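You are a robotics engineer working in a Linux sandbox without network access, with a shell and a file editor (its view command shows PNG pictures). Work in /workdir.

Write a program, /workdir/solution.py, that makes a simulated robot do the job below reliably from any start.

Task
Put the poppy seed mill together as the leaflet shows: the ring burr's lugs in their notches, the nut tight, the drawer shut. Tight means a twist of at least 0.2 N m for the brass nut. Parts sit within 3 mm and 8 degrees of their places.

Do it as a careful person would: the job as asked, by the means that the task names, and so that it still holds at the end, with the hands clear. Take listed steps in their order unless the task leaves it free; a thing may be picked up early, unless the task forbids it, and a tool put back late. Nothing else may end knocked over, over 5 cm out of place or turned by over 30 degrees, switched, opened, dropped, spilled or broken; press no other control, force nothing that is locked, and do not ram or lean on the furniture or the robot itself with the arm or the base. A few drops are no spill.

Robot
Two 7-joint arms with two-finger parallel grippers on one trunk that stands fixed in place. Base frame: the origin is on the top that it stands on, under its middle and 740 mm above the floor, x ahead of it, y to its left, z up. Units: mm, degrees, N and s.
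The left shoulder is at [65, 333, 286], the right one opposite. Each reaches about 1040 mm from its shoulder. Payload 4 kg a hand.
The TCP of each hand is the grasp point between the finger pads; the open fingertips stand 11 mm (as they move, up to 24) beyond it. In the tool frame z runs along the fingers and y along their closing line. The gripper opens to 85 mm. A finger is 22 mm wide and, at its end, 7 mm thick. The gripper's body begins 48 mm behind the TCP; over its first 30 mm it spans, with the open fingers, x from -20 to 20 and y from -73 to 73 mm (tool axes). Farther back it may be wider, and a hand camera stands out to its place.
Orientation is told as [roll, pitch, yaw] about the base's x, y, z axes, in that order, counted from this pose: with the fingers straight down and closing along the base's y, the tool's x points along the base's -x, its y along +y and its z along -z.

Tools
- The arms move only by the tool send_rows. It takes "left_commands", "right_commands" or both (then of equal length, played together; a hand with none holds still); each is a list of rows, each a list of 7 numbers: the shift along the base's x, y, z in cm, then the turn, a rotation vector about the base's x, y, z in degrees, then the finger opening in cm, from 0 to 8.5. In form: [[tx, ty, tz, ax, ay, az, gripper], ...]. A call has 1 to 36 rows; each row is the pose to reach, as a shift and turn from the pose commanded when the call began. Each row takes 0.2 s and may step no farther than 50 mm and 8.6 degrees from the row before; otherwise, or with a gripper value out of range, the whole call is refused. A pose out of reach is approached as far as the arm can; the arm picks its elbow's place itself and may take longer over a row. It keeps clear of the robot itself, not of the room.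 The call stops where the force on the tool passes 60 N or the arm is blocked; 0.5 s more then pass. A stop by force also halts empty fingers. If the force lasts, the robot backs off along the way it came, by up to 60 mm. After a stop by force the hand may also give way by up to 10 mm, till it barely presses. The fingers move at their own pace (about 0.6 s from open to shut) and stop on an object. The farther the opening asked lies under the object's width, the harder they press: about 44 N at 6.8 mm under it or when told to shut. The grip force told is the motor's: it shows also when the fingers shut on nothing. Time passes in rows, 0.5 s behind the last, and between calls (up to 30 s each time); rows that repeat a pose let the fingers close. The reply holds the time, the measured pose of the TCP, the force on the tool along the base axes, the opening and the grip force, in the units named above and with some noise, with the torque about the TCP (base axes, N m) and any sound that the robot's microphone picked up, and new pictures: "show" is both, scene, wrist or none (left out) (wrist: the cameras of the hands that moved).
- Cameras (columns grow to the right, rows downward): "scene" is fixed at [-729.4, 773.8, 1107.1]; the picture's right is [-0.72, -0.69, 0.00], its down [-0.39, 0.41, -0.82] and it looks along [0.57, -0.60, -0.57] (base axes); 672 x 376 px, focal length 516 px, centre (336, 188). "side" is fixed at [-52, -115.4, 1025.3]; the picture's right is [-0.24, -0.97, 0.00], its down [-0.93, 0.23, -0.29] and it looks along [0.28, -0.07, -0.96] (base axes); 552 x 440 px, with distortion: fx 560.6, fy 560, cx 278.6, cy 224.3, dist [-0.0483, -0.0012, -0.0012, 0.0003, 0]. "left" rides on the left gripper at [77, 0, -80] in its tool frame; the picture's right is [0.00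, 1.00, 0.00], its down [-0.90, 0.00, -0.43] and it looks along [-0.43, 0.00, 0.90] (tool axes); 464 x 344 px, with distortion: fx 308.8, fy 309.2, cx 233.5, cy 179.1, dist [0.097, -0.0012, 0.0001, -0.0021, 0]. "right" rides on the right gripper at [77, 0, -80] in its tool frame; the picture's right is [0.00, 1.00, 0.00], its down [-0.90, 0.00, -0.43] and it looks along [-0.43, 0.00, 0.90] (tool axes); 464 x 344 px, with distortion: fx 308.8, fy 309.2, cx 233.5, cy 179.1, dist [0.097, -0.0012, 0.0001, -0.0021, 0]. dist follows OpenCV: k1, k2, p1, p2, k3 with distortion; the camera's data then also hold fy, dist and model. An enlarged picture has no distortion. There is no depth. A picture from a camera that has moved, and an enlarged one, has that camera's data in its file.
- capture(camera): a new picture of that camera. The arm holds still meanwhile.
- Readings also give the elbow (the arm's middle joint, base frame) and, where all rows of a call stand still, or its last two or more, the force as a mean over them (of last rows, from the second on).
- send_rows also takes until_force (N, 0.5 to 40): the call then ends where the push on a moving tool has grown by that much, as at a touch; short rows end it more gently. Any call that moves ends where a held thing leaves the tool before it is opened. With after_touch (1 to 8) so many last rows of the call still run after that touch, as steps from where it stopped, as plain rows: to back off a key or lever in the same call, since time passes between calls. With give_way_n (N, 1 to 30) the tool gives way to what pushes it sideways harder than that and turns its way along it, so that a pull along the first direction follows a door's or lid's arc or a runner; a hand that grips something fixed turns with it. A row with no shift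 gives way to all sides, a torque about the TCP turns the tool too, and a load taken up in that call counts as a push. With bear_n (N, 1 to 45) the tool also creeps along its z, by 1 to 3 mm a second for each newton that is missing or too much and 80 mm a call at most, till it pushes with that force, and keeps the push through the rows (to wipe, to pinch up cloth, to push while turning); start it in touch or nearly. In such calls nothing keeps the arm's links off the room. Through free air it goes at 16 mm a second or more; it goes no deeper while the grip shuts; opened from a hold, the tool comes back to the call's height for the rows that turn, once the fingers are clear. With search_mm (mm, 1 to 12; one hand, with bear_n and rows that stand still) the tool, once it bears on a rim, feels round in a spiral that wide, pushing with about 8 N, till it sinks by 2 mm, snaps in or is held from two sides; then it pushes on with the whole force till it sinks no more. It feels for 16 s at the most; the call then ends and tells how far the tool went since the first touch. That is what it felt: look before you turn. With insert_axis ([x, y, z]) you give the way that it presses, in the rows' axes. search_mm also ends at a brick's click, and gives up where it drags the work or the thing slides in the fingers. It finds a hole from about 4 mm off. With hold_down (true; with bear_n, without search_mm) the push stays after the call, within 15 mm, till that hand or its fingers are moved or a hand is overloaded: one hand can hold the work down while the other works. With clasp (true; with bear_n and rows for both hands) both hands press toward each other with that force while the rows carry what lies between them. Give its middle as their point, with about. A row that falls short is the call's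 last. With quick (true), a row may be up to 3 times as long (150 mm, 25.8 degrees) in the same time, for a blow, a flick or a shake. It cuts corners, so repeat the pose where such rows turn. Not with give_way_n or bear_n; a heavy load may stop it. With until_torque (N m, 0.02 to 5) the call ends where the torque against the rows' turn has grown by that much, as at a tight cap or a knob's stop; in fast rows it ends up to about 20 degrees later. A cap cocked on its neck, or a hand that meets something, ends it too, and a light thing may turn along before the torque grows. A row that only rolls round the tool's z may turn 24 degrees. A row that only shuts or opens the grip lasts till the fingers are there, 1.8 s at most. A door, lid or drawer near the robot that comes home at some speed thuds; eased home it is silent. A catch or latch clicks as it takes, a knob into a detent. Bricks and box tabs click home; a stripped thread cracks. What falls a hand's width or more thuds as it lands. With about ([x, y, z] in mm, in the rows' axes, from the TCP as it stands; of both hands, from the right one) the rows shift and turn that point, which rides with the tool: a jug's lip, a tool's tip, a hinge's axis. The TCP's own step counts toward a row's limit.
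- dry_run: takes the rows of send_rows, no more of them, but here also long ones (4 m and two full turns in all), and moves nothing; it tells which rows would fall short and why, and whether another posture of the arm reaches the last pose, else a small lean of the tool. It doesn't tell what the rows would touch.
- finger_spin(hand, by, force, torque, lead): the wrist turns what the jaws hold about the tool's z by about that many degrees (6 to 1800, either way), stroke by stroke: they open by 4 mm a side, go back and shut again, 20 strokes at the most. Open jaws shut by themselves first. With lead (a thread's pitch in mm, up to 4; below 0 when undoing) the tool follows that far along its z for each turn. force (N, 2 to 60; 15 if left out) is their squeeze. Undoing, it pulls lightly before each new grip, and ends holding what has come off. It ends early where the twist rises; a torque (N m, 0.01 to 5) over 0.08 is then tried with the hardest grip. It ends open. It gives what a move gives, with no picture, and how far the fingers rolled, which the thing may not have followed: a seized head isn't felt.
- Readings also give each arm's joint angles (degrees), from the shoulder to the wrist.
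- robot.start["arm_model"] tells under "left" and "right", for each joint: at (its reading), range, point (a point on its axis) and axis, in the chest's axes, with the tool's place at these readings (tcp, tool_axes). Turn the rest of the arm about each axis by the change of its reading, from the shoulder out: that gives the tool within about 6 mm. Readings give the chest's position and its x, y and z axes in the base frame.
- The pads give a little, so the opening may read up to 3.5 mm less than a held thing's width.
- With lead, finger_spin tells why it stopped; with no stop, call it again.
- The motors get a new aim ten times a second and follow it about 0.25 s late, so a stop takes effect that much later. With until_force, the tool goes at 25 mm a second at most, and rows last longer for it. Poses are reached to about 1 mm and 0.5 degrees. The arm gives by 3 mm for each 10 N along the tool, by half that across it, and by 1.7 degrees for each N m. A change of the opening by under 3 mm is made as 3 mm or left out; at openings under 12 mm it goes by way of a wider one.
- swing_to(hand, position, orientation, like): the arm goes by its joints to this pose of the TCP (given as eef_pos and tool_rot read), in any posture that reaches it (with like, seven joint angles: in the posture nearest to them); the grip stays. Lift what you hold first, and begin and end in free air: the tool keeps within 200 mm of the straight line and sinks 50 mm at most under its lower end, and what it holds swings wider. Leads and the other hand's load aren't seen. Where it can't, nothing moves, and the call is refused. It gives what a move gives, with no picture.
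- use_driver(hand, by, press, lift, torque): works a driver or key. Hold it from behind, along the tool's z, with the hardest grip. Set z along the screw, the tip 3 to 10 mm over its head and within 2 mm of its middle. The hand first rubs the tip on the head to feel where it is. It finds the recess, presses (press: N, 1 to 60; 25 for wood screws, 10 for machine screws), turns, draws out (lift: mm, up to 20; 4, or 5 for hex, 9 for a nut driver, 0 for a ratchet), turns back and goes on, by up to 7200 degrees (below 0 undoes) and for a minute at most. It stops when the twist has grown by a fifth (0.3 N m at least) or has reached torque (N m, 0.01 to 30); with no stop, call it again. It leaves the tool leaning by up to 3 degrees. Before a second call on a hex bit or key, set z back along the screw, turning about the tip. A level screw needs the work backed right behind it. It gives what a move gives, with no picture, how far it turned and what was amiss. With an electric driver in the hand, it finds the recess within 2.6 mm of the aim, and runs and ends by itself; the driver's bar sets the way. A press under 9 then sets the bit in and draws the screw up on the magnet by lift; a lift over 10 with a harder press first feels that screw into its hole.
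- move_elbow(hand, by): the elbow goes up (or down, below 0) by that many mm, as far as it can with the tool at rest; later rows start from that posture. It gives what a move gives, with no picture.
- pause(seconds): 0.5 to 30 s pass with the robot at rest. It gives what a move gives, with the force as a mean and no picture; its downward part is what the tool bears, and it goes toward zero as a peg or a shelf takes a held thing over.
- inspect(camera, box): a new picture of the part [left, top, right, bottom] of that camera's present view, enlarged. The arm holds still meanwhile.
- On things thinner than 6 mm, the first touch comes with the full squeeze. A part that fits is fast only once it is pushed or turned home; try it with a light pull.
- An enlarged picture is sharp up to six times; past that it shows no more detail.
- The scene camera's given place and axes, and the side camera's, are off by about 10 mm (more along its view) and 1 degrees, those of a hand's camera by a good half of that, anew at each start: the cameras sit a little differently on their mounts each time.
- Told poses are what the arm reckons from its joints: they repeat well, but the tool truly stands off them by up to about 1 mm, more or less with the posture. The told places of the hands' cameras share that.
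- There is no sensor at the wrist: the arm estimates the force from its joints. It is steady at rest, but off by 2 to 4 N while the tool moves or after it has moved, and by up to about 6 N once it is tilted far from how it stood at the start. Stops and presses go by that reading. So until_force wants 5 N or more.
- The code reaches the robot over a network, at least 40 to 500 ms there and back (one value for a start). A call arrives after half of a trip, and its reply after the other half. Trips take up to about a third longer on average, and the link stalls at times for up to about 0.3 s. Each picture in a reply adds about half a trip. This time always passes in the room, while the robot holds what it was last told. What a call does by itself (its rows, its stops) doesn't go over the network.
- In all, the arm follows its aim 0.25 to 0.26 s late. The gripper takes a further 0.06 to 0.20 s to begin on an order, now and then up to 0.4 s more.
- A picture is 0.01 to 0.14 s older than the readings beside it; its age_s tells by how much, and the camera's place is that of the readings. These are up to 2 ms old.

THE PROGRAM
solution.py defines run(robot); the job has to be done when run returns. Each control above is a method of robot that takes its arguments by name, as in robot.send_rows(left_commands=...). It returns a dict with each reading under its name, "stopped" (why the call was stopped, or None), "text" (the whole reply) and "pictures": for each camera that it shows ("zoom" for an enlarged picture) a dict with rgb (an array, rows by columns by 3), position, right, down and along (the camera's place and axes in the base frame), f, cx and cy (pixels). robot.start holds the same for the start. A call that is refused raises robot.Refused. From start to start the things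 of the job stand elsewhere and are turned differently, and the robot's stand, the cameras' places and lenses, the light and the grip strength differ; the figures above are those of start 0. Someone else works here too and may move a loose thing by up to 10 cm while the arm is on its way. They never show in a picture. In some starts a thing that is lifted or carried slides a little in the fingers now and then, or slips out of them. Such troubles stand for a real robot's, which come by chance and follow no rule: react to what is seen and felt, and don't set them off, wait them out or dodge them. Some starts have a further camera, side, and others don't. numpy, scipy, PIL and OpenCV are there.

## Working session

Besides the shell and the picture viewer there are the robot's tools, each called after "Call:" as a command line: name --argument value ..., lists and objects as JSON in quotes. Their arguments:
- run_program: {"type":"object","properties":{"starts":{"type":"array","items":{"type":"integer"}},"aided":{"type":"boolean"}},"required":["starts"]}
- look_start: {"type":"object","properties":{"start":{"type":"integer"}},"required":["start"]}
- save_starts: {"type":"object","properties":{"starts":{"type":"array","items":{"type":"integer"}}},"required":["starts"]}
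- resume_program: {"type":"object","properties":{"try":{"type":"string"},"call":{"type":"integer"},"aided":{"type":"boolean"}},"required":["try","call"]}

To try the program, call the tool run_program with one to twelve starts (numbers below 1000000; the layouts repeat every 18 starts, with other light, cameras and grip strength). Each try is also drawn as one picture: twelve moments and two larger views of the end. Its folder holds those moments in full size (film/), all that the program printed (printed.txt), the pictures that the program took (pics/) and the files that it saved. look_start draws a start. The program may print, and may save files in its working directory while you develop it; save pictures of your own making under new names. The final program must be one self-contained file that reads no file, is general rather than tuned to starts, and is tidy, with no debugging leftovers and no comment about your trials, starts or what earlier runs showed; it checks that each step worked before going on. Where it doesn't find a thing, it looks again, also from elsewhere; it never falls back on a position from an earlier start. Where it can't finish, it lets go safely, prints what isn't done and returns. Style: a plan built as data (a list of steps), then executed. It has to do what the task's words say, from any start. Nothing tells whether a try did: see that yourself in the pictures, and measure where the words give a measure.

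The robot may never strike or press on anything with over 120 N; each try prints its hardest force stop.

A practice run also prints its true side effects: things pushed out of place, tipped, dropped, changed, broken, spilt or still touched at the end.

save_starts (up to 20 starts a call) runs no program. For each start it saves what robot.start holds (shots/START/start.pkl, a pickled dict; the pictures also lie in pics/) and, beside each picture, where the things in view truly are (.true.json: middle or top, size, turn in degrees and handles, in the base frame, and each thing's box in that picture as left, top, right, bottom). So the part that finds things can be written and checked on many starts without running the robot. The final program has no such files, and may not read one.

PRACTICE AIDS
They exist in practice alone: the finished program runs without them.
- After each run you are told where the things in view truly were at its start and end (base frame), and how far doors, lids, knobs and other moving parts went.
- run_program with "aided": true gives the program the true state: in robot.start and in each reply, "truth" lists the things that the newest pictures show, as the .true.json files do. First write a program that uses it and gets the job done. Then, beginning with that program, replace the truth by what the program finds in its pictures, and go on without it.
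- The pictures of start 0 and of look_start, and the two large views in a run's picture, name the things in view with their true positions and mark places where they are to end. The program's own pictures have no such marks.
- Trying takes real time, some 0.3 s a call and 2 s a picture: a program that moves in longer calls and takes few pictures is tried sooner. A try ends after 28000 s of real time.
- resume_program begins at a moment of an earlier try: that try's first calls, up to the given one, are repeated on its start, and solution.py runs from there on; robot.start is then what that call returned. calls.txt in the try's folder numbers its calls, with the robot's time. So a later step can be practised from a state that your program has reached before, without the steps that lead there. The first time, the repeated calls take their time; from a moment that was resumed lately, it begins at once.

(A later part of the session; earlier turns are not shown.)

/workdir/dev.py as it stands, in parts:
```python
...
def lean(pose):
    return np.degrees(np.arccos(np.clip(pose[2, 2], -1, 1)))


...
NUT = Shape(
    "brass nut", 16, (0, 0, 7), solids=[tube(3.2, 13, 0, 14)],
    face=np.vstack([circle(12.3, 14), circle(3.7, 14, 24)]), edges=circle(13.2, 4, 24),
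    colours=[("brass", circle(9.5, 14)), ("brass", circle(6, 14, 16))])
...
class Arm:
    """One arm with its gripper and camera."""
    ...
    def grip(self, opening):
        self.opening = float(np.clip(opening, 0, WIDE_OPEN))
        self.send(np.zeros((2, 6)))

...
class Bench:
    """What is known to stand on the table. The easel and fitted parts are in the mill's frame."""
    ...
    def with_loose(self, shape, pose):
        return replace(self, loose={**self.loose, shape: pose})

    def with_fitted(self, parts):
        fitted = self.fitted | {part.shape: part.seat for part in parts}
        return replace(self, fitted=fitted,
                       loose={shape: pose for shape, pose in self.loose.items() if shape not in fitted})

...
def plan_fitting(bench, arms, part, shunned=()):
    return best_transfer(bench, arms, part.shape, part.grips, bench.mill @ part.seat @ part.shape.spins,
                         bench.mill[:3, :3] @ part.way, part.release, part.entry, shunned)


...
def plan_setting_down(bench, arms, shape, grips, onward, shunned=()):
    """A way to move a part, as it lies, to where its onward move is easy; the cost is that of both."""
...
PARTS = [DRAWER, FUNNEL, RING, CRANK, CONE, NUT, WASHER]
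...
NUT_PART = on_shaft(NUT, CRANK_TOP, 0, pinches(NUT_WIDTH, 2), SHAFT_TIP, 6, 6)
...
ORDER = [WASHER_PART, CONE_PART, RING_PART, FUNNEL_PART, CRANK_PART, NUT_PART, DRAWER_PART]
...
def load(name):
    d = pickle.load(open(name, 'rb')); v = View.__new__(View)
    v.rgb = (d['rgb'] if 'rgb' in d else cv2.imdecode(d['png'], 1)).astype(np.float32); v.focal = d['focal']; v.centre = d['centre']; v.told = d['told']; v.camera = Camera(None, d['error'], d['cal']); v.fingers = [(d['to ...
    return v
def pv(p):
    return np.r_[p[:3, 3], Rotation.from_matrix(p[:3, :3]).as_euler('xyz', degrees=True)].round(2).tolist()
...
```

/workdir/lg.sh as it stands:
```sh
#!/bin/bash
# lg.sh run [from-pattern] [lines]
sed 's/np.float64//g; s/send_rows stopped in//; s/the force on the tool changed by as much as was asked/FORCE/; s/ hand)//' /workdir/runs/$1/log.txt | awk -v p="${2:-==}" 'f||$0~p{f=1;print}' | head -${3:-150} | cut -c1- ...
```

```bash
cd /workdir && cat src/g_job.py; cat trace.py dev_util.py offline.py
```

```text
# ------------------------------------------------------------------------ looking and travelling

PARTS = [DRAWER, FUNNEL, RING, CRANK, CONE, NUT, WASHER]
SURE = 0.7                          # a score above which a sighting needs no second look
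TABLE_STATIONS = [(300, -150), (300, -420), (300, 130), (470, -150), (470, -420), (470, 130),
                  (170, -150), (300, -650), (300, 400), (30, -170), (30, 170)]
MILL_STATIONS = [(-110, 110), (-110, -110), (-260, -130), (-260, 130), (40, -130), (40, 130)]


def facing_robot(mill):
    return mill if mill[0, 0] > 0 else mill @ turn("z", 180)


def has_moved(shape, old, new):
    return (np.linalg.norm(shape.centre(new) - shape.centre(old)) > 9
            or abs(heading(invert(old) @ new)) > 8)


class Lookout:
    """The two arms and what their cameras have seen; one arm works while the other is parked."""

    def __init__(self, robot):
        self.robot, self.bench = robot, Bench()
        self.arms = {side: Arm(robot, side) for side in ("left", "right")}
        self.arm, self.mill_for = None, {}

    @property
    def ready_arms(self):
        """The arms with a calibrated camera (before that, both), the working one first."""
        arms = [arm for arm in self.arms.values() if arm.camera.calibrated] or self.arms.values()
        return sorted(arms, key=lambda arm: arm is not self.arm)

    def park(self, arm):
        self.arm = arm
        self.travel(shift(*PARKING[arm.side]) @ turn("z", 180) @ FINGERS_DOWN)

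    def use(self, arm):
        for other in self.arms.values():
            if other is not arm and self.arm in (other, None):
                self.park(other)
        self.arm, self.bench.mill = arm, self.mill_for.get(arm.side, self.bench.mill)

    def travel(self, goal, load=np.zeros((0, 4))):
        """Go to a pose in free air, over the top of everything; the load is given as spheres."""
        arm = self.arm
        if arm.pose[2, 3] < TRANSIT - 10:
            arm.reach(raised(arm.pose))
        (end,), (margin,) = arm.chain.inverse(raised(goal)[None])
        if margin < 0:
            raise Setback(f"the {arm.side} arm cannot reach that far")
        middle = (arm.joints + end) / 2
        spheres = np.vstack([hand_spheres(arm.width), load])
        bodies = self.bench.obstacles(arm) + [(shift(), [rod(2000, -10, 130)])]

        def room(via):
            path = np.vstack([np.linspace(arm.joints, via, 16), np.linspace(via, end, 16)])
            return min(clearance(bodies, arm.chain.forward(path[2:-2])[0], spheres).min(), 20)

        vias = [middle + [0, -back, 0, bend, 0, back - bend, 0]
                for back, bend in ((0, 0), (10, 0), (0, -15), (20, 0), (10, -20), (30, 10), (25, -20))]
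        via = max(vias, key=room)
        if via is not vias[0]:
            arm.swing(via)
        arm.swing(end)
        if goal[2, 3] < TRANSIT - 1:
            arm.reach(goal)

    def go_to_look(self, arm, poses):
        """Take the arm to the first of the poses that suits it; tells whether there was one."""
        poses = np.array(poses)
        gaps = clearance(self.bench.obstacles(arm), poses, hand_spheres(arm.width))
        margins = np.minimum(postures(arm, poses)[1], postures(arm, raised(poses))[1])
        for pose in poses[(gaps > 20) & (margins > 10) & ((poses @ arm.camera.on_tool)[:, 2, 2] < -0.55)]:
            with suppress(self.robot.Refused):
                self.use(arm)
                self.travel(pose)
                return True
        return False

    def overviews(self, stations, height=520):
        """Wide views straight down on the table, from those of the stations that an arm reaches."""
        for x, y in stations:
            for arm in self.ready_arms:
                if self.go_to_look(arm, [arm.eye_on(np.array([x, y, 0.0]), height, 25, bearing=bearing)
                                         for bearing in (0, 45, -45, 90, -90, 135, -135, 180)]):
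                    yield arm.look_round()
                    break

    def find_mill(self):
        best = None
        for view in self.overviews(TABLE_STATIONS):
            best = max(filter(None, [best, detect(view, MILL)]), key=lambda item: item[1], default=None)
            if best and best[1] > 0.6:
                break
        if not best:
            raise Setback("the mill is not in sight")
        self.bench.mill = facing_robot(best[0])

    def calibrate(self, arm):
        """Look at the bare mill from all round, to learn where the camera and the mill truly are."""
        target, sightings = MILL.centre(self.bench.mill), []
        for spin, distance in ((-145, 220), (-75, 380), (0, 220), (75, 380), (145, 220)):
            if self.go_to_look(arm, [arm.eye_on(target, far, slant, share * spin)
                                     for share in (1, 0.7, 0.5) for far in (distance, 290)
                                     for slant in (18, 5, 30, 42, -10)]):
                view = arm.look(target, 105)
                found = detect(view, MILL)
                if found:
                    sightings.append((view, facing_robot(found[0])))
        if len(sightings) >= 4:
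            mill, error = calibrate(sightings, self.bench.mill, 1.0 if self.mill_for else 10.0)
            if error < 0.45:
                arm.camera.calibrated = True
                self.mill_for[arm.side] = self.bench.mill = mill

    def calibrate_cameras(self):
        for arm in sorted(self.arms.values(),
                          key=lambda arm: np.linalg.norm(arm.chain.points[0] - self.bench.mill[:3, 3])):
            self.calibrate(arm)
        if not self.mill_for:
            raise Setback("the views of the mill do not agree")

    def search(self, shapes, views, finders=(detect,)):
        """Look for parts on the table in view after view; gives the views that it took."""
        scores, taken = dict.fromkeys(shapes, 0.5), []
        for view in views:
            taken.append(view)
            for shape in [shape for shape in shapes if scores[shape] < SURE]:
                for find in finders:
                    found = find(view, shape, self.bench.things(shape))
                    if found and found[1] > scores[shape]:
                        self.bench.loose[shape], scores[shape] = found
            if min(scores.values()) >= SURE:
                break
        return taken

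    def stations_round_mill(self):
        spots = carry(self.bench.mill, np.c_[MILL_STATIONS, np.zeros(len(MILL_STATIONS))])
        return [(max(x, 150), y) for x, y, _ in spots]

    def survey(self):
        views = self.search(PARTS, self.overviews(self.stations_round_mill()))
        self.bench.mark_work_area()
        foot = leaflet_foot(views, self.bench.mill)
        if foot is not None:
            self.bench.easel = foot

    def find_again(self, shape, lost_at):
        """Search for a part that may have fallen over, beginning where it was lost."""
        views = chain(self.overviews([lost_at], 330),
                      self.overviews([lost_at, *self.stations_round_mill(), *TABLE_STATIONS]))
        self.search([shape], views, (detect, detect_tipped))
        if shape not in self.bench.loose:
            raise DeadEnd(f"the {shape.name} is not in sight")

    def sight(self, shape):
        """Measure a loose part from close by, and make sure that nothing round it has been moved."""
        loose, expected = self.bench.loose, self.bench.loose[shape]
        centre = shape.centre(expected)
        wide, changed = self.arm.look(centre, 400), []
        for other, old in loose.items():
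            near = np.linalg.norm(other.centre(old) - centre) < 200 + other.size
            found = near and lean(old) < TIPPED and detect(wide, other, self.bench.things(other))
            if found and found[1] > SURE and has_moved(other, old, other.turned_like(found[0], old)):
                loose[other] = found[0]
                changed.append(other.name)
        if changed:
            raise Setback(f"the {' and the '.join(changed)} stood elsewhere")
        view, others = self.arm.look(centre, shape.size + 22), self.bench.things(shape)
        if lean(expected) > TIPPED:
            found = follow_push(view, shape, expected, centre, others)
            found = found[1] > 0.5 and found
        else:
            found = detect(view, shape, others)
        if not found:
            del loose[shape]
            raise Setback(f"the {shape.name} is gone from its place")
        loose[shape] = shape.turned_like(found[0], expected)
        if has_moved(shape, expected, loose[shape]):
            raise Setback(f"the {shape.name} stood elsewhere")
        return loose[shape]

    def sight_mill(self, view, in_front=()):
        """The mill's pose as this view has it, which takes out the arm's own error here."""
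        mill = self.bench.mill
        found, score = refine(view, MILL, mill, [1.5, 1.5, 0.5, 0, 0, 0.3], (1.5, 1.0, 0.7, 0.5),
                              others=[*self.bench.things(MILL), *in_front])
        return found if score > 0.35 else mill

    def sight_on_mill(self, part):
        """How far back from its seat a part stands on the mill, and its pose; None if not there."""
        target = carry(self.bench.mill @ part.seat, np.array([part.landmark]))[0]
        for arm in self.ready_arms:
            if self.go_to_look(arm, [arm.eye_on(target, 240, slant, spin) for spin, slant in (
                    (140, 12), (-140, 12), (90, 25), (-90, 25), (120, 0), (-120, 0), (0, 50), (0, -5))]):
                break
        view = self.arm.look(target, 80)
        seat = self.sight_mill(view, [(self.bench.mill @ part.seat, part.shape.solids)]) @ part.seat
        poses = [seat @ turn("y", -sag) @ frame(np.multiply(part.way, -back))
                 for sag in part.sags for back in np.arange(-1, part.mouth, 1.5)]
        pose, score = find_along(view, part.shape, poses, self.bench.things(part.shape))
        return (-(invert(seat) @ pose)[:3, 3] @ part.way, pose) if score > 0.5 else None


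# ---- dev tracing (never part of the final program)
import itertools, time as _time, traceback
_log = []
def LOG(*a):
    _log.append(' '.join(str(x) for x in a)); open('log.txt', 'w').write('\n'.join(_log) + '\n')
class Tap:
    def __init__(s, robot):
        s._r = robot; s.start = robot.start; s.Refused = robot.Refused; s.last = robot.start; s.n = 0; s.truth = {}
    def __getattr__(s, name):
        def call(**kw):
            rep = getattr(s._r, name)(**kw); s.n += 1
            t = rep.get('truth')
            for x in (t['things'] if isinstance(t, dict) else t or []): s.truth[x['name']] = x
            if 'time_s' in rep and 'left_eef_pos' in rep:
                s.last = rep
                ex = [l for l in rep['text'].split('\n') if not l.split(':')[0].startswith(('left_', 'right_', 'chest', 'time', 'truth')) and 'joints allow' not in l]
                if ex: LOG('    #%d' % s.n, name, ' | '.join(ex).replace('; the commanded pose now lies on the row\'s line, as far along as the tool got', '')[:300])
            return rep
        return call
G = {}
def _wrap(owner, name, after=None, before=None):
    f = owner[name] if isinstance(owner, dict) else getattr(owner, name)
    def g(*a, **k):
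        b = before(*a, **k) if before else None
        r = f(*a, **k)
        if after: after(r, b, *a, **k)
        return r
    if isinstance(owner, dict): owner[name] = g
    else: setattr(owner, name, g)
def rel(a, b): return np.round(pv(invert(a) @ b), 1).tolist()
def at(): return '#%d t%.0f' % (G['tap'].n, G['tap'].last['time_s'])
_n = itertools.count()
def _kept(v, b, arm, *a, **k):
    v.tag = '%03d_%s' % (next(_n), arm.side[0]); G['view'] = v.tag
    ok, jpg = cv2.imencode('.png', np.clip(v.rgb, 0, 255).astype(np.uint8))
    pickle.dump(dict(png=jpg, focal=v.focal, centre=v.centre, told=v.told, error=v.camera.error.copy(), cal=v.camera.calibrated, tool=v.fingers[0][0], width=arm.width, call=G['tap'].n), open('v' + v.tag + '.pkl', 'wb'))
def _pack(others):
    names = {id(s.solids): s.name for s in PARTS + [MILL]}
    return [(p, names[id(s)]) for p, s in others]
_calls = []
def _record(fn, view, shape, args, others, result):
    _calls.append(dict(fn=fn, view=view.tag, shape=shape.name, args=args, others=_pack(others), result=result)); pickle.dump(_calls, open('fits.pkl', 'wb'))
def install():
    g = globals()
    _wrap(Arm, 'look', _kept); _wrap(Arm, 'look_round', _kept)
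    def det(r, b, view, shape, others=(), **k):
        _record('detect', view, shape, (), others, r)
        LOG('  detect', view.tag, shape.name, r and (np.round(pv(r[0]), 1)[[0, 1, 2, 5]].tolist(), round(float(r[1]), 2)))
    _wrap(g, 'detect', det)
    _wrap(g, 'calibrate', lambda r, b, s, *a: LOG('calibrate', len(s), pv(r[0]), s[0][0].camera.error, round(r[1], 3)))
    _wrap(g, 'leaflet_foot', lambda r, b, *a: LOG('easel', r is not None and pv(r)))
    def fs(r, b, view, shape, pose, pads, others):
        _record('follow_slide', view, shape, (pose, pads), others, r)
        LOG('  slide', view.tag, shape.name, np.round(pv(invert(pads) @ r[0] @ invert(pose) @ pads), 1).tolist(), round(float(r[1]), 2), 'w', G['job'].arm.width)
    _wrap(g, 'follow_slide', fs)
    def fa(r, b, view, shape, poses, others):
        _record('find_along', view, shape, (poses,), others, r)
        LOG('  along', view.tag, shape.name, np.round(pv(invert(G['job'].bench.mill) @ r[0]), 1).tolist(), round(float(r[1]), 2))
    _wrap(g, 'find_along', fa)
    _wrap(Job, 'sight_mill', lambda r, b, job, view, *a: LOG('  mill', view.tag, rel(job.bench.mill, r)))
    _wrap(Job, 'take', lambda r, b, job, shape, t, *a: LOG('  taken', at(), 'w', job.arm.width, G['tap'].last[job.arm.side + '_finger_force'], 'in hand', rel(invert(t.grip.tool), job.load.pose)),
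          lambda job, shape, t, *a: LOG('take', at(), shape.name, t.arm.side, 'cost %.1f lean %.0f' % (t.cost, 180 - lean(t.grip.tool))))
    def ft(r, b, job, pose, *a):
        LOG('  feel', at(), 'left', r.round(1).tolist(), 'part', np.round(pv(invert(job.bench.mill) @ job.arm.pose @ job.load.pose), 1).tolist(), 'F', job.arm.force.tolist())
    _wrap(Job, 'feel_to', ft)
    _wrap(Job, 'turn_nut', lambda r, b, job: LOG('  roll', at(), r, 'J', job.arm.joints[[2, 6]].tolist()))
    def fp(r, b, view, shape, pose, pivot, others, reach=4):
        if reach == 4:
            _record('follow_push', view, shape, (pose, pivot), others, r)
            LOG('  push', view.tag, shape.name, np.round(pv(invert(pose) @ r[0]), 1)[[0, 1, 5]].tolist(), round(float(r[1]), 2))
    _wrap(g, 'follow_push', fp)
    def dt(r, b, view, shape, others):
        if shape.rests:
            _record('detect_tipped', view, shape, (), others, r)
            LOG('  tipped', view.tag, shape.name, r and (np.round(pv(r[0]), 1).tolist(), round(float(r[1]), 2)))
    _wrap(g, 'detect_tipped', dt)
    _wrap(Job, 'set_down', lambda r, b, job, goals: LOG('set down', at(), len(goals)))
    def step_start(job, step):
        G['job'] = job; LOG('==', at(), step.what, 'cpu %.0f' % _time.process_time())
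        b = job.bench; name = lambda d: {s.name: p for s, p in d.items()}
        pickle.dump(dict(call=G['tap'].n, mill=b.mill, easel=b.easel, loose=name(b.loose), fitted=name(b.fitted), work_area=b.work_area, mill_for=job.mill_for, arm=job.arm and job.arm.side,
                         cams={h: (a.camera.error, a.camera.calibrated, a.opening) for h, a in job.arms.items()}, start=G['start']), open('state%02d.pkl' % PLAN0.index(step), 'wb'))
    _wrap(Job, 'carry_out', None, step_start)
    g['print'] = lambda *a: (LOG('!!', at(), *a), __import__('builtins').print(at(), *a))
PLAN0 = list(PLAN)
_run = run
RESUME = None
def run(robot):
    tap = G['tap'] = Tap(robot); install()
    if RESUME:
        st = pickle.load(open('/workdir/runs/%s/state%02d.pkl' % RESUME, 'rb')); tap.start = st['start']; tap.n = st['call']
        init = Job.__init__; shapes = {s.name: s for s in PARTS}
        def restore(job, rb):
            init(job, rb); now = rb.pause(seconds=.5); b = job.bench
            b.mill, b.easel, b.work_area, job.mill_for = st['mill'], st['easel'], st['work_area'], st['mill_for']
            b.loose = {shapes[n]: p for n, p in st['loose'].items()}; b.fitted = {shapes[n]: p for n, p in st['fitted'].items()}
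            for h, a in job.arms.items(): a.read(now); a.camera.error, a.camera.calibrated, a.opening = st['cams'][h]
            job.arm = job.arms[st['arm']]
        Job.__init__ = restore; del PLAN[:RESUME[1]]
    s = tap.start
    G['start'] = {**{k: v for k, v in s.items() if k not in ('pictures', 'truth')}, 'pictures': {h: {**s['pictures'][h], 'rgb': np.zeros(s['pictures'][h]['rgb'].shape, np.uint8)} for h in ('left', 'right')}}
    try: _run(tap)
    except Exception: LOG(traceback.format_exc()); raise
    LOG('end', at(), 'cpu %.0f' % _time.process_time())


# ---- dev helpers
import pickle, json
np.set_printoptions(precision=2, suppress=True, linewidth=200)
def overlay(view, items, name, others=()):
    im = cv2.resize(np.clip(view.rgb, 0, 255).astype(np.uint8)[:, :, ::-1], None, fx=2, fy=2, interpolation=cv2.INTER_CUBIC) if view.rgb.shape[1] < 600 else np.clip(view.rgb, 0, 255).astype(np.uint8)[:, :, ::-1].copy()
    k = 2 if view.rgb.shape[1] < 600 else 1
    for shape, pose in items:
        e = visible_edges(view, shape, pose, others)
        for u, v in view.project(carry(pose, e[:, :3])):
            cv2.circle(im, (int((u + .5) * k * 16 - 8), int((v + .5) * k * 16 - 8)), 20, (0, 0, 255), -1, cv2.LINE_AA, 4)
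    cv2.imwrite(name + '.jpg', im, [cv2.IMWRITE_JPEG_QUALITY, 90])
def keep(view, name):
    pickle.dump(dict(rgb=np.clip(view.rgb, 0, 255).astype(np.uint8), focal=view.focal, centre=view.centre, told=view.told, error=view.camera.error.copy(), cal=view.camera.calibrated, tool=view.fingers[0][0], width=2 * abs(view.fingers[0][1][3].offsets[4])), open(name + '.pkl', 'wb'))
def load(name):
    d = pickle.load(open(name, 'rb')); v = View.__new__(View)
    v.rgb = (d['rgb'] if 'rgb' in d else cv2.imdecode(d['png'], 1)).astype(np.float32); v.focal = d['focal']; v.centre = d['centre']; v.told = d['told']; v.camera = Camera(None, d['error'], d['cal']); v.fingers = [(d['tool'], finger_solids(d['width']))]
    return v
def pv(p):
    return np.r_[p[:3, 3], Rotation.from_matrix(p[:3, :3]).as_euler('xyz', degrees=True)].round(2).tolist()
class Spy:
    """wraps robot: remembers last reply, logs stops and sounds"""
    def __init__(s, robot, first=None):
        s._r = robot; s.start = dict(robot.start); s.Refused = robot.Refused; s.last = robot.start; s.n = 0; s.truth = {}
        if first and 'left' not in s.start.get('pictures', {}):
            s.start = pickle.load(open(first, 'rb'))
        s._t(robot.start)
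    def _t(s, rep):
        t = rep.get('truth')
        if t:
            for x in (t['things'] if isinstance(t, dict) else t): s.truth[x['name']] = x
    def __getattr__(s, name):
        def call(**kw):
            rep = getattr(s._r, name)(**kw); s.n += 1; s._t(rep)
            if 'time_s' in rep:
                s.last = rep
                ex = [l for l in rep['text'].split('\n') if not l.split(':')[0].startswith(('left_', 'right_', 'chest', 'time', 'truth')) and 'joints allow' not in l]
                if ex: print('    #%d' % s.n, name, ' | '.join(ex)[:400])
            return rep
        return call
    def st(s, h, tag=''):
        r = s.last
        print(tag, '#%d' % s.n, r['time_s'], r[h + '_eef_pos'], r[h + '_tool_rot'], 'F', r[h + '_contact_force'], 'T', r[h + '_wrist_torque'], 'w', r[h + '_grip_width'], r[h + '_finger_force'])
def tool_at(p, yaw, tilt=0): return moved(turn('z', yaw) @ turn('y', tilt) @ FINGERS_DOWN, p)
def resume(robot, s):
    now = robot.start
    robot = Spy(robot, f'/workdir/shots/{s}/start.pkl')
    L, R = Arm(robot, 'left'), Arm(robot, 'right')
    if 'left_eef_pos' not in now: now = robot.pause(seconds=.5)
    for a in (L, R): a.read(now); a.opening = 0 if now[a.side + '_finger_force'] > 5 else min(85, a.width)
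    return robot, L, R
import sys, glob, time
from dev import *
MILLS={0:(320,-145),3:(370,-195),4:(320,-145),6:(420,-345),11:(420,-445),13:(420,-245),14:(420,-195),17:(320,-145)}
class Fake:
    def __init__(s,st): s.start=st
def truth(s):
    th={}
    for f in glob.glob(f'/workdir/shots/{s}/pics/*.true.json'):
        for t in json.load(open(f))['things']:
            if t['name']!='leaflet' or abs(t['centre'][1]-MILLS.get(s,(420,-145))[1])<200: th[t['name']]=t
    return th
def stand(T, sh):
    t = T[sh.name]; return shift(*t['centre'][:2]) @ turn('z', t['yaw'] + (90 if sh is DRAWER else 0)) @ shift(-sh.middle[0])
def setup(s):
    rb=Fake(pickle.load(open(f'/workdir/shots/{s}/start.pkl','rb'))); T=truth(s)
    arms=[Arm(rb,h) for h in ('right','left')]
    b=Bench(shift(*MILLS.get(s,(420,-145))), loose={p.shape:stand(T,p.shape) for p in ORDER}); b.mark_work_area()
    l=T.get('leaflet',dict(centre=[b.mill[0,3]+205,b.mill[1,3]],yaw=0)); b.easel=invert(b.mill)@shift(*l['centre'][:2])@turn('z',(l['yaw']+45)%90-45)@shift(-100)
    return b,arms,T
if __name__=='__main__':
  for s in map(int,sys.argv[2:]) if len(sys.argv)>2 else range(18):
    b,arms,T=setup(s); out=[]; t0=time.time()
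    if sys.argv[1]=='r' or s in (6,11) and sys.argv[1]=='c': arms=arms[:1]
    for p in ORDER:
        t=plan_fitting(b,arms,p); d=lambda t: f'{t.arm.side[0]}{t.cost:.1f}/{180-lean(t.grip.tool):.0f}' if t else 'NONE'
        txt=d(t)
        if not t or t.cost>AWKWARD: txt+=' stage '+d(plan_setting_down(b,b,arms,p))
        out.append(p.shape.name.split()[-1 if p.shape not in (CONE,RING) else 0][:4]+' '+txt)
        del b.loose[p.shape]; b.fitted[p.shape]=p.seat
    print(s,' | '.join(out),f'{time.time()-t0:.0f}s',flush=True)
```

```bash
cd /workdir && ls runs/030_start365; ./lg.sh 030_start365 '==' 70
```

```text
calls.txt
film
film.png
fits.pkl
log.txt
pics
printed.txt
solution.py
state00.pkl
state01.pkl
state02.pkl
state03.pkl
state04.pkl
state05.pkl
state06.pkl
state07.pkl
state08.pkl
state09.pkl
state10.pkl
v000_l.pkl
v001_r.pkl
v002_r.pkl
v003_r.pkl
v004_r.pkl
v005_r.pkl
v006_l.pkl
v007_l.pkl
v008_l.pkl
v009_l.pkl
v010_l.pkl
v011_l.pkl
v012_l.pkl
v013_l.pkl
v014_l.pkl
v015_l.pkl
v016_l.pkl
v017_l.pkl
v018_l.pkl
v019_l.pkl
v020_l.pkl
v021_l.pkl
v022_l.pkl
v023_l.pkl
v024_l.pkl
v025_l.pkl
v026_l.pkl
v027_l.pkl
v028_l.pkl
v029_l.pkl
v030_l.pkl
v031_l.pkl
v032_l.pkl
v033_l.pkl
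v034_l.pkl
v035_l.pkl
v036_l.pkl
v037_l.pkl
v038_l.pkl
v039_l.pkl
v040_l.pkl
v041_l.pkl
v042_l.pkl
v043_l.pkl
v044_l.pkl
v045_l.pkl
v046_l.pkl
v047_l.pkl
v048_l.pkl
v049_l.pkl
v050_l.pkl
v051_r.pkl
v052_r.pkl
v053_r.pkl
v054_r.pkl
v055_r.pkl
v056_r.pkl
v057_r.pkl
v058_r.pkl
v059_r.pkl
v060_r.pkl
v061_r.pkl
v062_r.pkl
v063_r.pkl
v064_r.pkl
v065_r.pkl
v066_r.pkl
v067_r.pkl
v068_r.pkl
v069_r.pkl
v070_r.pkl
v071_r.pkl
v072_r.pkl
v073_r.pkl
v074_r.pkl
v075_r.pkl
v076_r.pkl
v077_r.pkl
v078_r.pkl
v079_r.pkl
v080_r.pkl
v081_r.pkl
v082_r.pkl
v083_r.pkl
v084_r.pkl
v085_r.pkl
v086_r.pkl
v087_r.pkl
v088_r.pkl
v089_r.pkl
v090_r.pkl
v091_r.pkl
v092_r.pkl
v093_r.pkl
v094_r.pkl
v095_r.pkl
v096_r.pkl
v097_r.pkl
v098_r.pkl
v099_r.pkl
v100_r.pkl
v101_r.pkl
v102_r.pkl
v103_r.pkl
v104_r.pkl
v105_r.pkl
v106_r.pkl
v107_r.pkl
v108_r.pkl
v109_r.pkl
== #0 t0 find the mill cpu 0
  detect 000_l mill ([417.1, -146.3, -2.8, 0.1], 0.85)
== #6 t23 calibrate the hand cameras cpu 3
  detect 001_r mill ([419.0, -145.4, 4.6, 0.6], 0.85)
  detect 002_r mill ([417.8, -144.1, 4.4, 0.5], 0.85)
  detect 003_r mill ([418.7, -145.1, 4.2, 0.5], 0.77)
  detect 004_r mill ([418.5, -146.7, 5.6, 0.7], 0.83)
  detect 005_r mill ([418.3, -145.6, 4.7, 0.8], 0.84)
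calibrate 5 [420.08, -144.78, 0.0, 0.0, 0.0, -0.05] [ 0.43  0.32  3.73  0.6  -0.03  0.61] 0.171
  detect 006_l mill ([421.8, -146.4, -1.0, 0.6], 0.8)
  detect 007_l mill ([421.9, -144.1, -1.4, 0.2], 0.84)
  detect 008_l mill ([419.2, -144.5, -2.4, 0.0], 0.89)
  detect 009_l mill ([417.7, -147.5, -1.2, 0.1], 0.67)
  detect 010_l mill ([420.0, -147.8, -0.8, 0.2], 0.78)
calibrate 5 [419.9, -145.77, 0.0, 0.0, 0.0, 0.02] [ 0.4   0.24 -2.4   0.32 -0.07  0.1 ] 0.187
== #41 t127 find the parts cpu 25
easel [108.0, 0.0, 0.0, 0.0, 0.0, -2.5]
== #52 t149 make sure the crank can be got at later cpu 38
== #52 t149 make sure the nut can be got at later cpu 39
== #52 t149 put the thrust washer on the shaft cpu 42
take #52 t149 thrust washer left cost 0.3 lean 0
  detect 013_l seed drawer None
  detect 013_l ring burr None
  detect 013_l crank None
  detect 013_l cone burr ([356.5, -223.7, -0.0, 0.0], 0.61)
  detect 013_l brass nut None
  detect 013_l thrust washer ([360.3, -216.0, 0.0, 0.0], 0.77)
  detect 014_l thrust washer ([360.4, -216.0, 0.0, 0.0], 0.82)
  push 015_l thrust washer [0.9, 0.9, -0.0] 0.88
  slide 016_l thrust washer [-0.3, 0.1, -0.0, 0.0, 0.0, -0.0] 0.79 w 21.2
  taken #65 t178 w 21.2 34.3 in hand [1.0, 0.3, 0.0, -0.3, -0.0, -0.1]
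  slide 017_l thrust washer [-0.2, -0.0, -0.0, 0.0, 0.0, -0.0] 0.72 w 21.2
  feel #69 t185 left [-0.0, 0.2, 0.1] part [0.1, -0.1, 163.9, -0.0, -0.2, 74.7] F [0.1, -1.0, 1.1]
  feel #73 t190 left [0.7, 0.2, 0.3] part [-0.6, -0.2, 131.7, -0.0, -0.1, 75.2] F [-0.3, -0.1, 1.3]
  slide 018_l thrust washer [-0.3, -0.0, -0.0, -0.0, -0.0, -0.0] 0.71 w 21.2
  mill 019_l [-0.1, 0.1, 0.1, 0.0, 0.0, 0.1]
    #79  row 5 (left: FORCE
  feel #79 t195 left [-0.1, -0.3, -39.6] part [0.0, 0.4, 126.6, -0.1, -0.1, 75.2] F [0.2, 0.5, 0.2]
  feel #80 t196 left [0.0, 0.4, -0.8] part [-0.1, -0.3, 132.8, -0.1, -0.1, 75.2] F [-0.5, -0.3, -0.4]
  slide 020_l thrust washer [0.3, 0.0, 0.0, 0.0, 0.0, -0.0] 0.76 w 21.2
  mill 021_l [-0.1, 0.1, 0.0, 0.0, 0.0, 0.0]
  feel #86 t202 left [-0.1, 0.4, -0.5] part [-0.0, -0.3, 87.5, -0.0, -0.1, 75.2] F [-0.1, -0.7, 1.6]
  mill 022_l [0.4, 0.3, 0.2, 0.0, 0.0, -0.0]
  along 022_l thrust washer [0.7, 0.4, 57.6, -0.8, -0.2, -0.0] 0.89
== #92 t218 put the cone burr on the shaft cpu 49
take #92 t218 cone burr left cost 0.7 lean 12
  detect 023_l ring burr None
  detect 023_l crank None
  detect 023_l cone burr ([281.1, -344.8, -0.0, 0.0], 0.94)
  detect 024_l cone burr ([281.1, -344.8, -0.0, 0.0], 0.95)
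  push 025_l cone burr [0.2, 0.5, -0.0] 0.85
  slide 026_l cone burr [0.5, -0.0, -0.0, -0.0, -0.0, -0.0] 0.85 w 38.4
  taken #106 t242 w 38.4 33.8 in hand [0.4, 0.4, -0.0, 0.0, -0.2, 0.0]
  slide 027_l cone burr [0.2, 0.4, -0.0, 0.0, -0.0, 0.0] 0.74 w 38.4
  feel #110 t250 left [0.5, 0.5, 0.6] part [-0.5, -0.4, 163.4, -0.3, -0.1, 135.0] F [0.1, 1.0, 0.0]
  feel #114 t255 left [-0.4, -1.0, -0.6] part [0.3, 1.0, 132.6, 0.2, 0.0, 135.1] F [-0.3, 0.3, -0.1]
  slide 028_l cone burr [0.2, 0.2, -0.0, -0.0, -0.0, -0.0] 0.78 w 38.4
  mill 029_l [-0.2, 0.0, 0.4, 0.0, 0.0, -0.0]
  feel #120 t261 left [0.3, -0.1, 0.3] part [-0.4, -0.0, 88.1, 0.1, 0.4, 135.1] F [0.3, 0.3, 0.6]
  mill 030_l [-0.1, 0.1, 0.1, 0.0, 0.0, 0.0]
  along 030_l cone burr [0.2, 0.0, 65.9, 0.2, -0.1, 0.0] 0.85
== #126 t273 set the ring burr's lugs in their notches cpu 53
take #126 t273 ring burr left cost 0.9 lean 12
  detect 031_l seed drawer None
  detect 031_l ring burr ([175.0, -310.1, -0.0, 17.1], 0.88)
  detect 032_l ring burr ([174.7, -309.8, 0.0, 17.1], 0.87)
  push 033_l ring burr [0.0, 0.3, 1.5] 0.73
  slide 034_l ring burr [-0.3, -0.1, -0.0, 0.1, 0.0, -0.1] 0.76 w 56.8
  taken #140 t295 w 56.8 33.4 in hand [0.2, 0.6, 0.0, 0.1, -0.3, 1.6]
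  slide 035_l ring burr [-0.1, -0.8, 0.0, 0.0, 0.0, -0.1] 0.76 w 56.8
```

```bash
cd /workdir && grep -n -v '^  \(feel\|slide\|mill\|push\|detect\|along\|taken\)' runs/030_start365/log.txt | cut -c1-200 | head -70; cat > t11.py <<'E'
from dev import *
import sys
class Fake:
    def __init__(s,st): s.start=st
def state(run,k):
    st=pickle.load(open(f'runs/{run}/state{k:02d}.pkl','rb')); shapes={s.name:s for s in PARTS}
    b=Bench(st['mill'],st['easel'],{shapes[n]:p for n,p in st['loose'].items()},{shapes[n]:p for n,p in st['fitted'].items()},st['work_area'])
    arms=[Arm(Fake(st['start']),h) for h in ('right','left')]
    return b,arms
d=lambda t: f'{t.arm.side[0]}{t.cost:.1f}/{180-lean(t.grip.tool):.0f}' if t else 'NONE'
if __name__=='__main__':
    b,arms=state(sys.argv[1],4)
    for s,p in b.loose.items(): print(s.name,pv(p))
    print(pv(b.mill),pv(b.easel))
    print('now',d(plan_fitting(b,arms,NUT_PART)))
    print('later',d(plan_fitting(b.with_fitted(ORDER[:5]),arms,NUT_PART)))
    def fitting(pose): return plan_fitting(b.with_fitted(ORDER[:5]).with_loose(NUT,pose),arms,NUT_PART)
    print('move',d(plan_setting_down(b,arms,NUT,NUT_PART.grips,fitting)))
E
python3 t11.py 030_start365; cat runs/030_start365/printed.txt | tail -30
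```

```text
1:== #0 t0 find the mill cpu 0
3:== #6 t23 calibrate the hand cameras cpu 3
9:calibrate 5 [420.08, -144.78, 0.0, 0.0, 0.0, -0.05] [ 0.43  0.32  3.73  0.6  -0.03  0.61] 0.171
15:calibrate 5 [419.9, -145.77, 0.0, 0.0, 0.0, 0.02] [ 0.4   0.24 -2.4   0.32 -0.07  0.1 ] 0.187
16:== #41 t127 find the parts cpu 25
17:easel [108.0, 0.0, 0.0, 0.0, 0.0, -2.5]
18:== #52 t149 make sure the crank can be got at later cpu 38
19:== #52 t149 make sure the nut can be got at later cpu 39
20:== #52 t149 put the thrust washer on the shaft cpu 42
21:take #52 t149 thrust washer left cost 0.3 lean 0
37:    #79 send_rows stopped in row 5 (left hand): the force on the tool changed by as much as was asked
45:== #92 t218 put the cone burr on the shaft cpu 49
46:take #92 t218 cone burr left cost 0.7 lean 12
62:== #126 t273 set the ring burr's lugs in their notches cpu 53
63:take #126 t273 ring burr left cost 0.9 lean 12
78:== #160 t321 set the funnel on the ring burr cpu 61
79:take #160 t321 brass funnel left cost 0.1 lean 29
83:!! #173 t343 set the funnel on the ring burr: the fingers shut on something else than the brass funnel
87:  tipped 042_l brass funnel None
88:take #184 t358 brass funnel left cost 0.1 lean 29
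103:== #219 t411 put the crank on the shaft's hexagon cpu 69
104:take #219 t411 crank right cost 1.2 lean 0
116:    #248 send_rows stopped in row 7 (right hand): the force on the tool changed by as much as was asked
120:== #253 t485 put the nut on the thread cpu 75
121:!! #253 t485 put the nut on the thread: there is no room to grasp the brass nut
126:!! #269 t509 put the nut on the thread: there is no room to grasp the brass nut
131:!! #285 t547 put the nut on the thread: there is no room to grasp the brass nut
138:!! #311 t593 put the nut on the thread: there is no room to grasp the brass nut
145:!! #337 t652 put the nut on the thread: there is no room to grasp the brass nut
152:!! #363 t710 put the nut on the thread: there is no room to grasp the brass nut
159:!! #389 t768 put the nut on the thread: there is no room to grasp the brass nut
166:!! #415 t826 put the nut on the thread: there is no room to grasp the brass nut
173:!! #441 t885 put the nut on the thread: there is no room to grasp the brass nut
180:!! #467 t944 put the nut on the thread: there is no room to grasp the brass nut
187:!! #493 t1003 put the nut on the thread: there is no room to grasp the brass nut
194:!! #519 t1063 put the nut on the thread: there is no room to grasp the brass nut
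195:!! #521 t1070 Not done: put the nut on the thread; screw the nut tight; put the drawer in its opening; push the drawer shut.
196:end #522 t1076 cpu 164
seed drawer [151.15, -36.25, -0.02, 0.0, 0.0, -70.79]
brass funnel [316.04, 81.7, 0.0, 0.0, 0.0, 0.0]
ring burr [174.98, -310.93, 0.0, 0.0, 0.0, 17.36]
crank [475.77, -279.24, 0.0, 0.0, 0.0, -137.38]
cone burr [281.53, -345.87, -0.0, 0.0, 0.0, 0.0]
brass nut [494.54, -178.75, 0.0, 0.0, 0.0, 0.0]
thrust washer [360.57, -216.99, 0.0, 0.0, 0.0, 0.0]
[419.9, -145.77, 0.0, 0.0, 0.0, 0.02] [108.0, 0.0, 0.0, 0.0, 0.0, -2.5]
now NONE
later NONE
move NONE
#173 t343 set the funnel on the ring burr: the fingers shut on something else than the brass funnel
#253 t485 put the nut on the thread: there is no room to grasp the brass nut
#269 t509 put the nut on the thread: there is no room to grasp the brass nut
#285 t547 put the nut on the thread: there is no room to grasp the brass nut
#311 t593 put the nut on the thread: there is no room to grasp the brass nut
#337 t652 put the nut on the thread: there is no room to grasp the brass nut
#363 t710 put the nut on the thread: there is no room to grasp the brass nut
#389 t768 put the nut on the thread: there is no room to grasp the brass nut
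#415 t826 put the nut on the thread: there is no room to grasp the brass nut
#441 t885 put the nut on the thread: there is no room to grasp the brass nut
#467 t944 put the nut on the thread: there is no room to grasp the brass nut
#493 t1003 put the nut on the thread: there is no room to grasp the brass nut
#519 t1063 put the nut on the thread: there is no room to grasp the brass nut
#521 t1070 Not done: put the nut on the thread; screw the nut tight; put the drawer in its opening; push the drawer shut.
```

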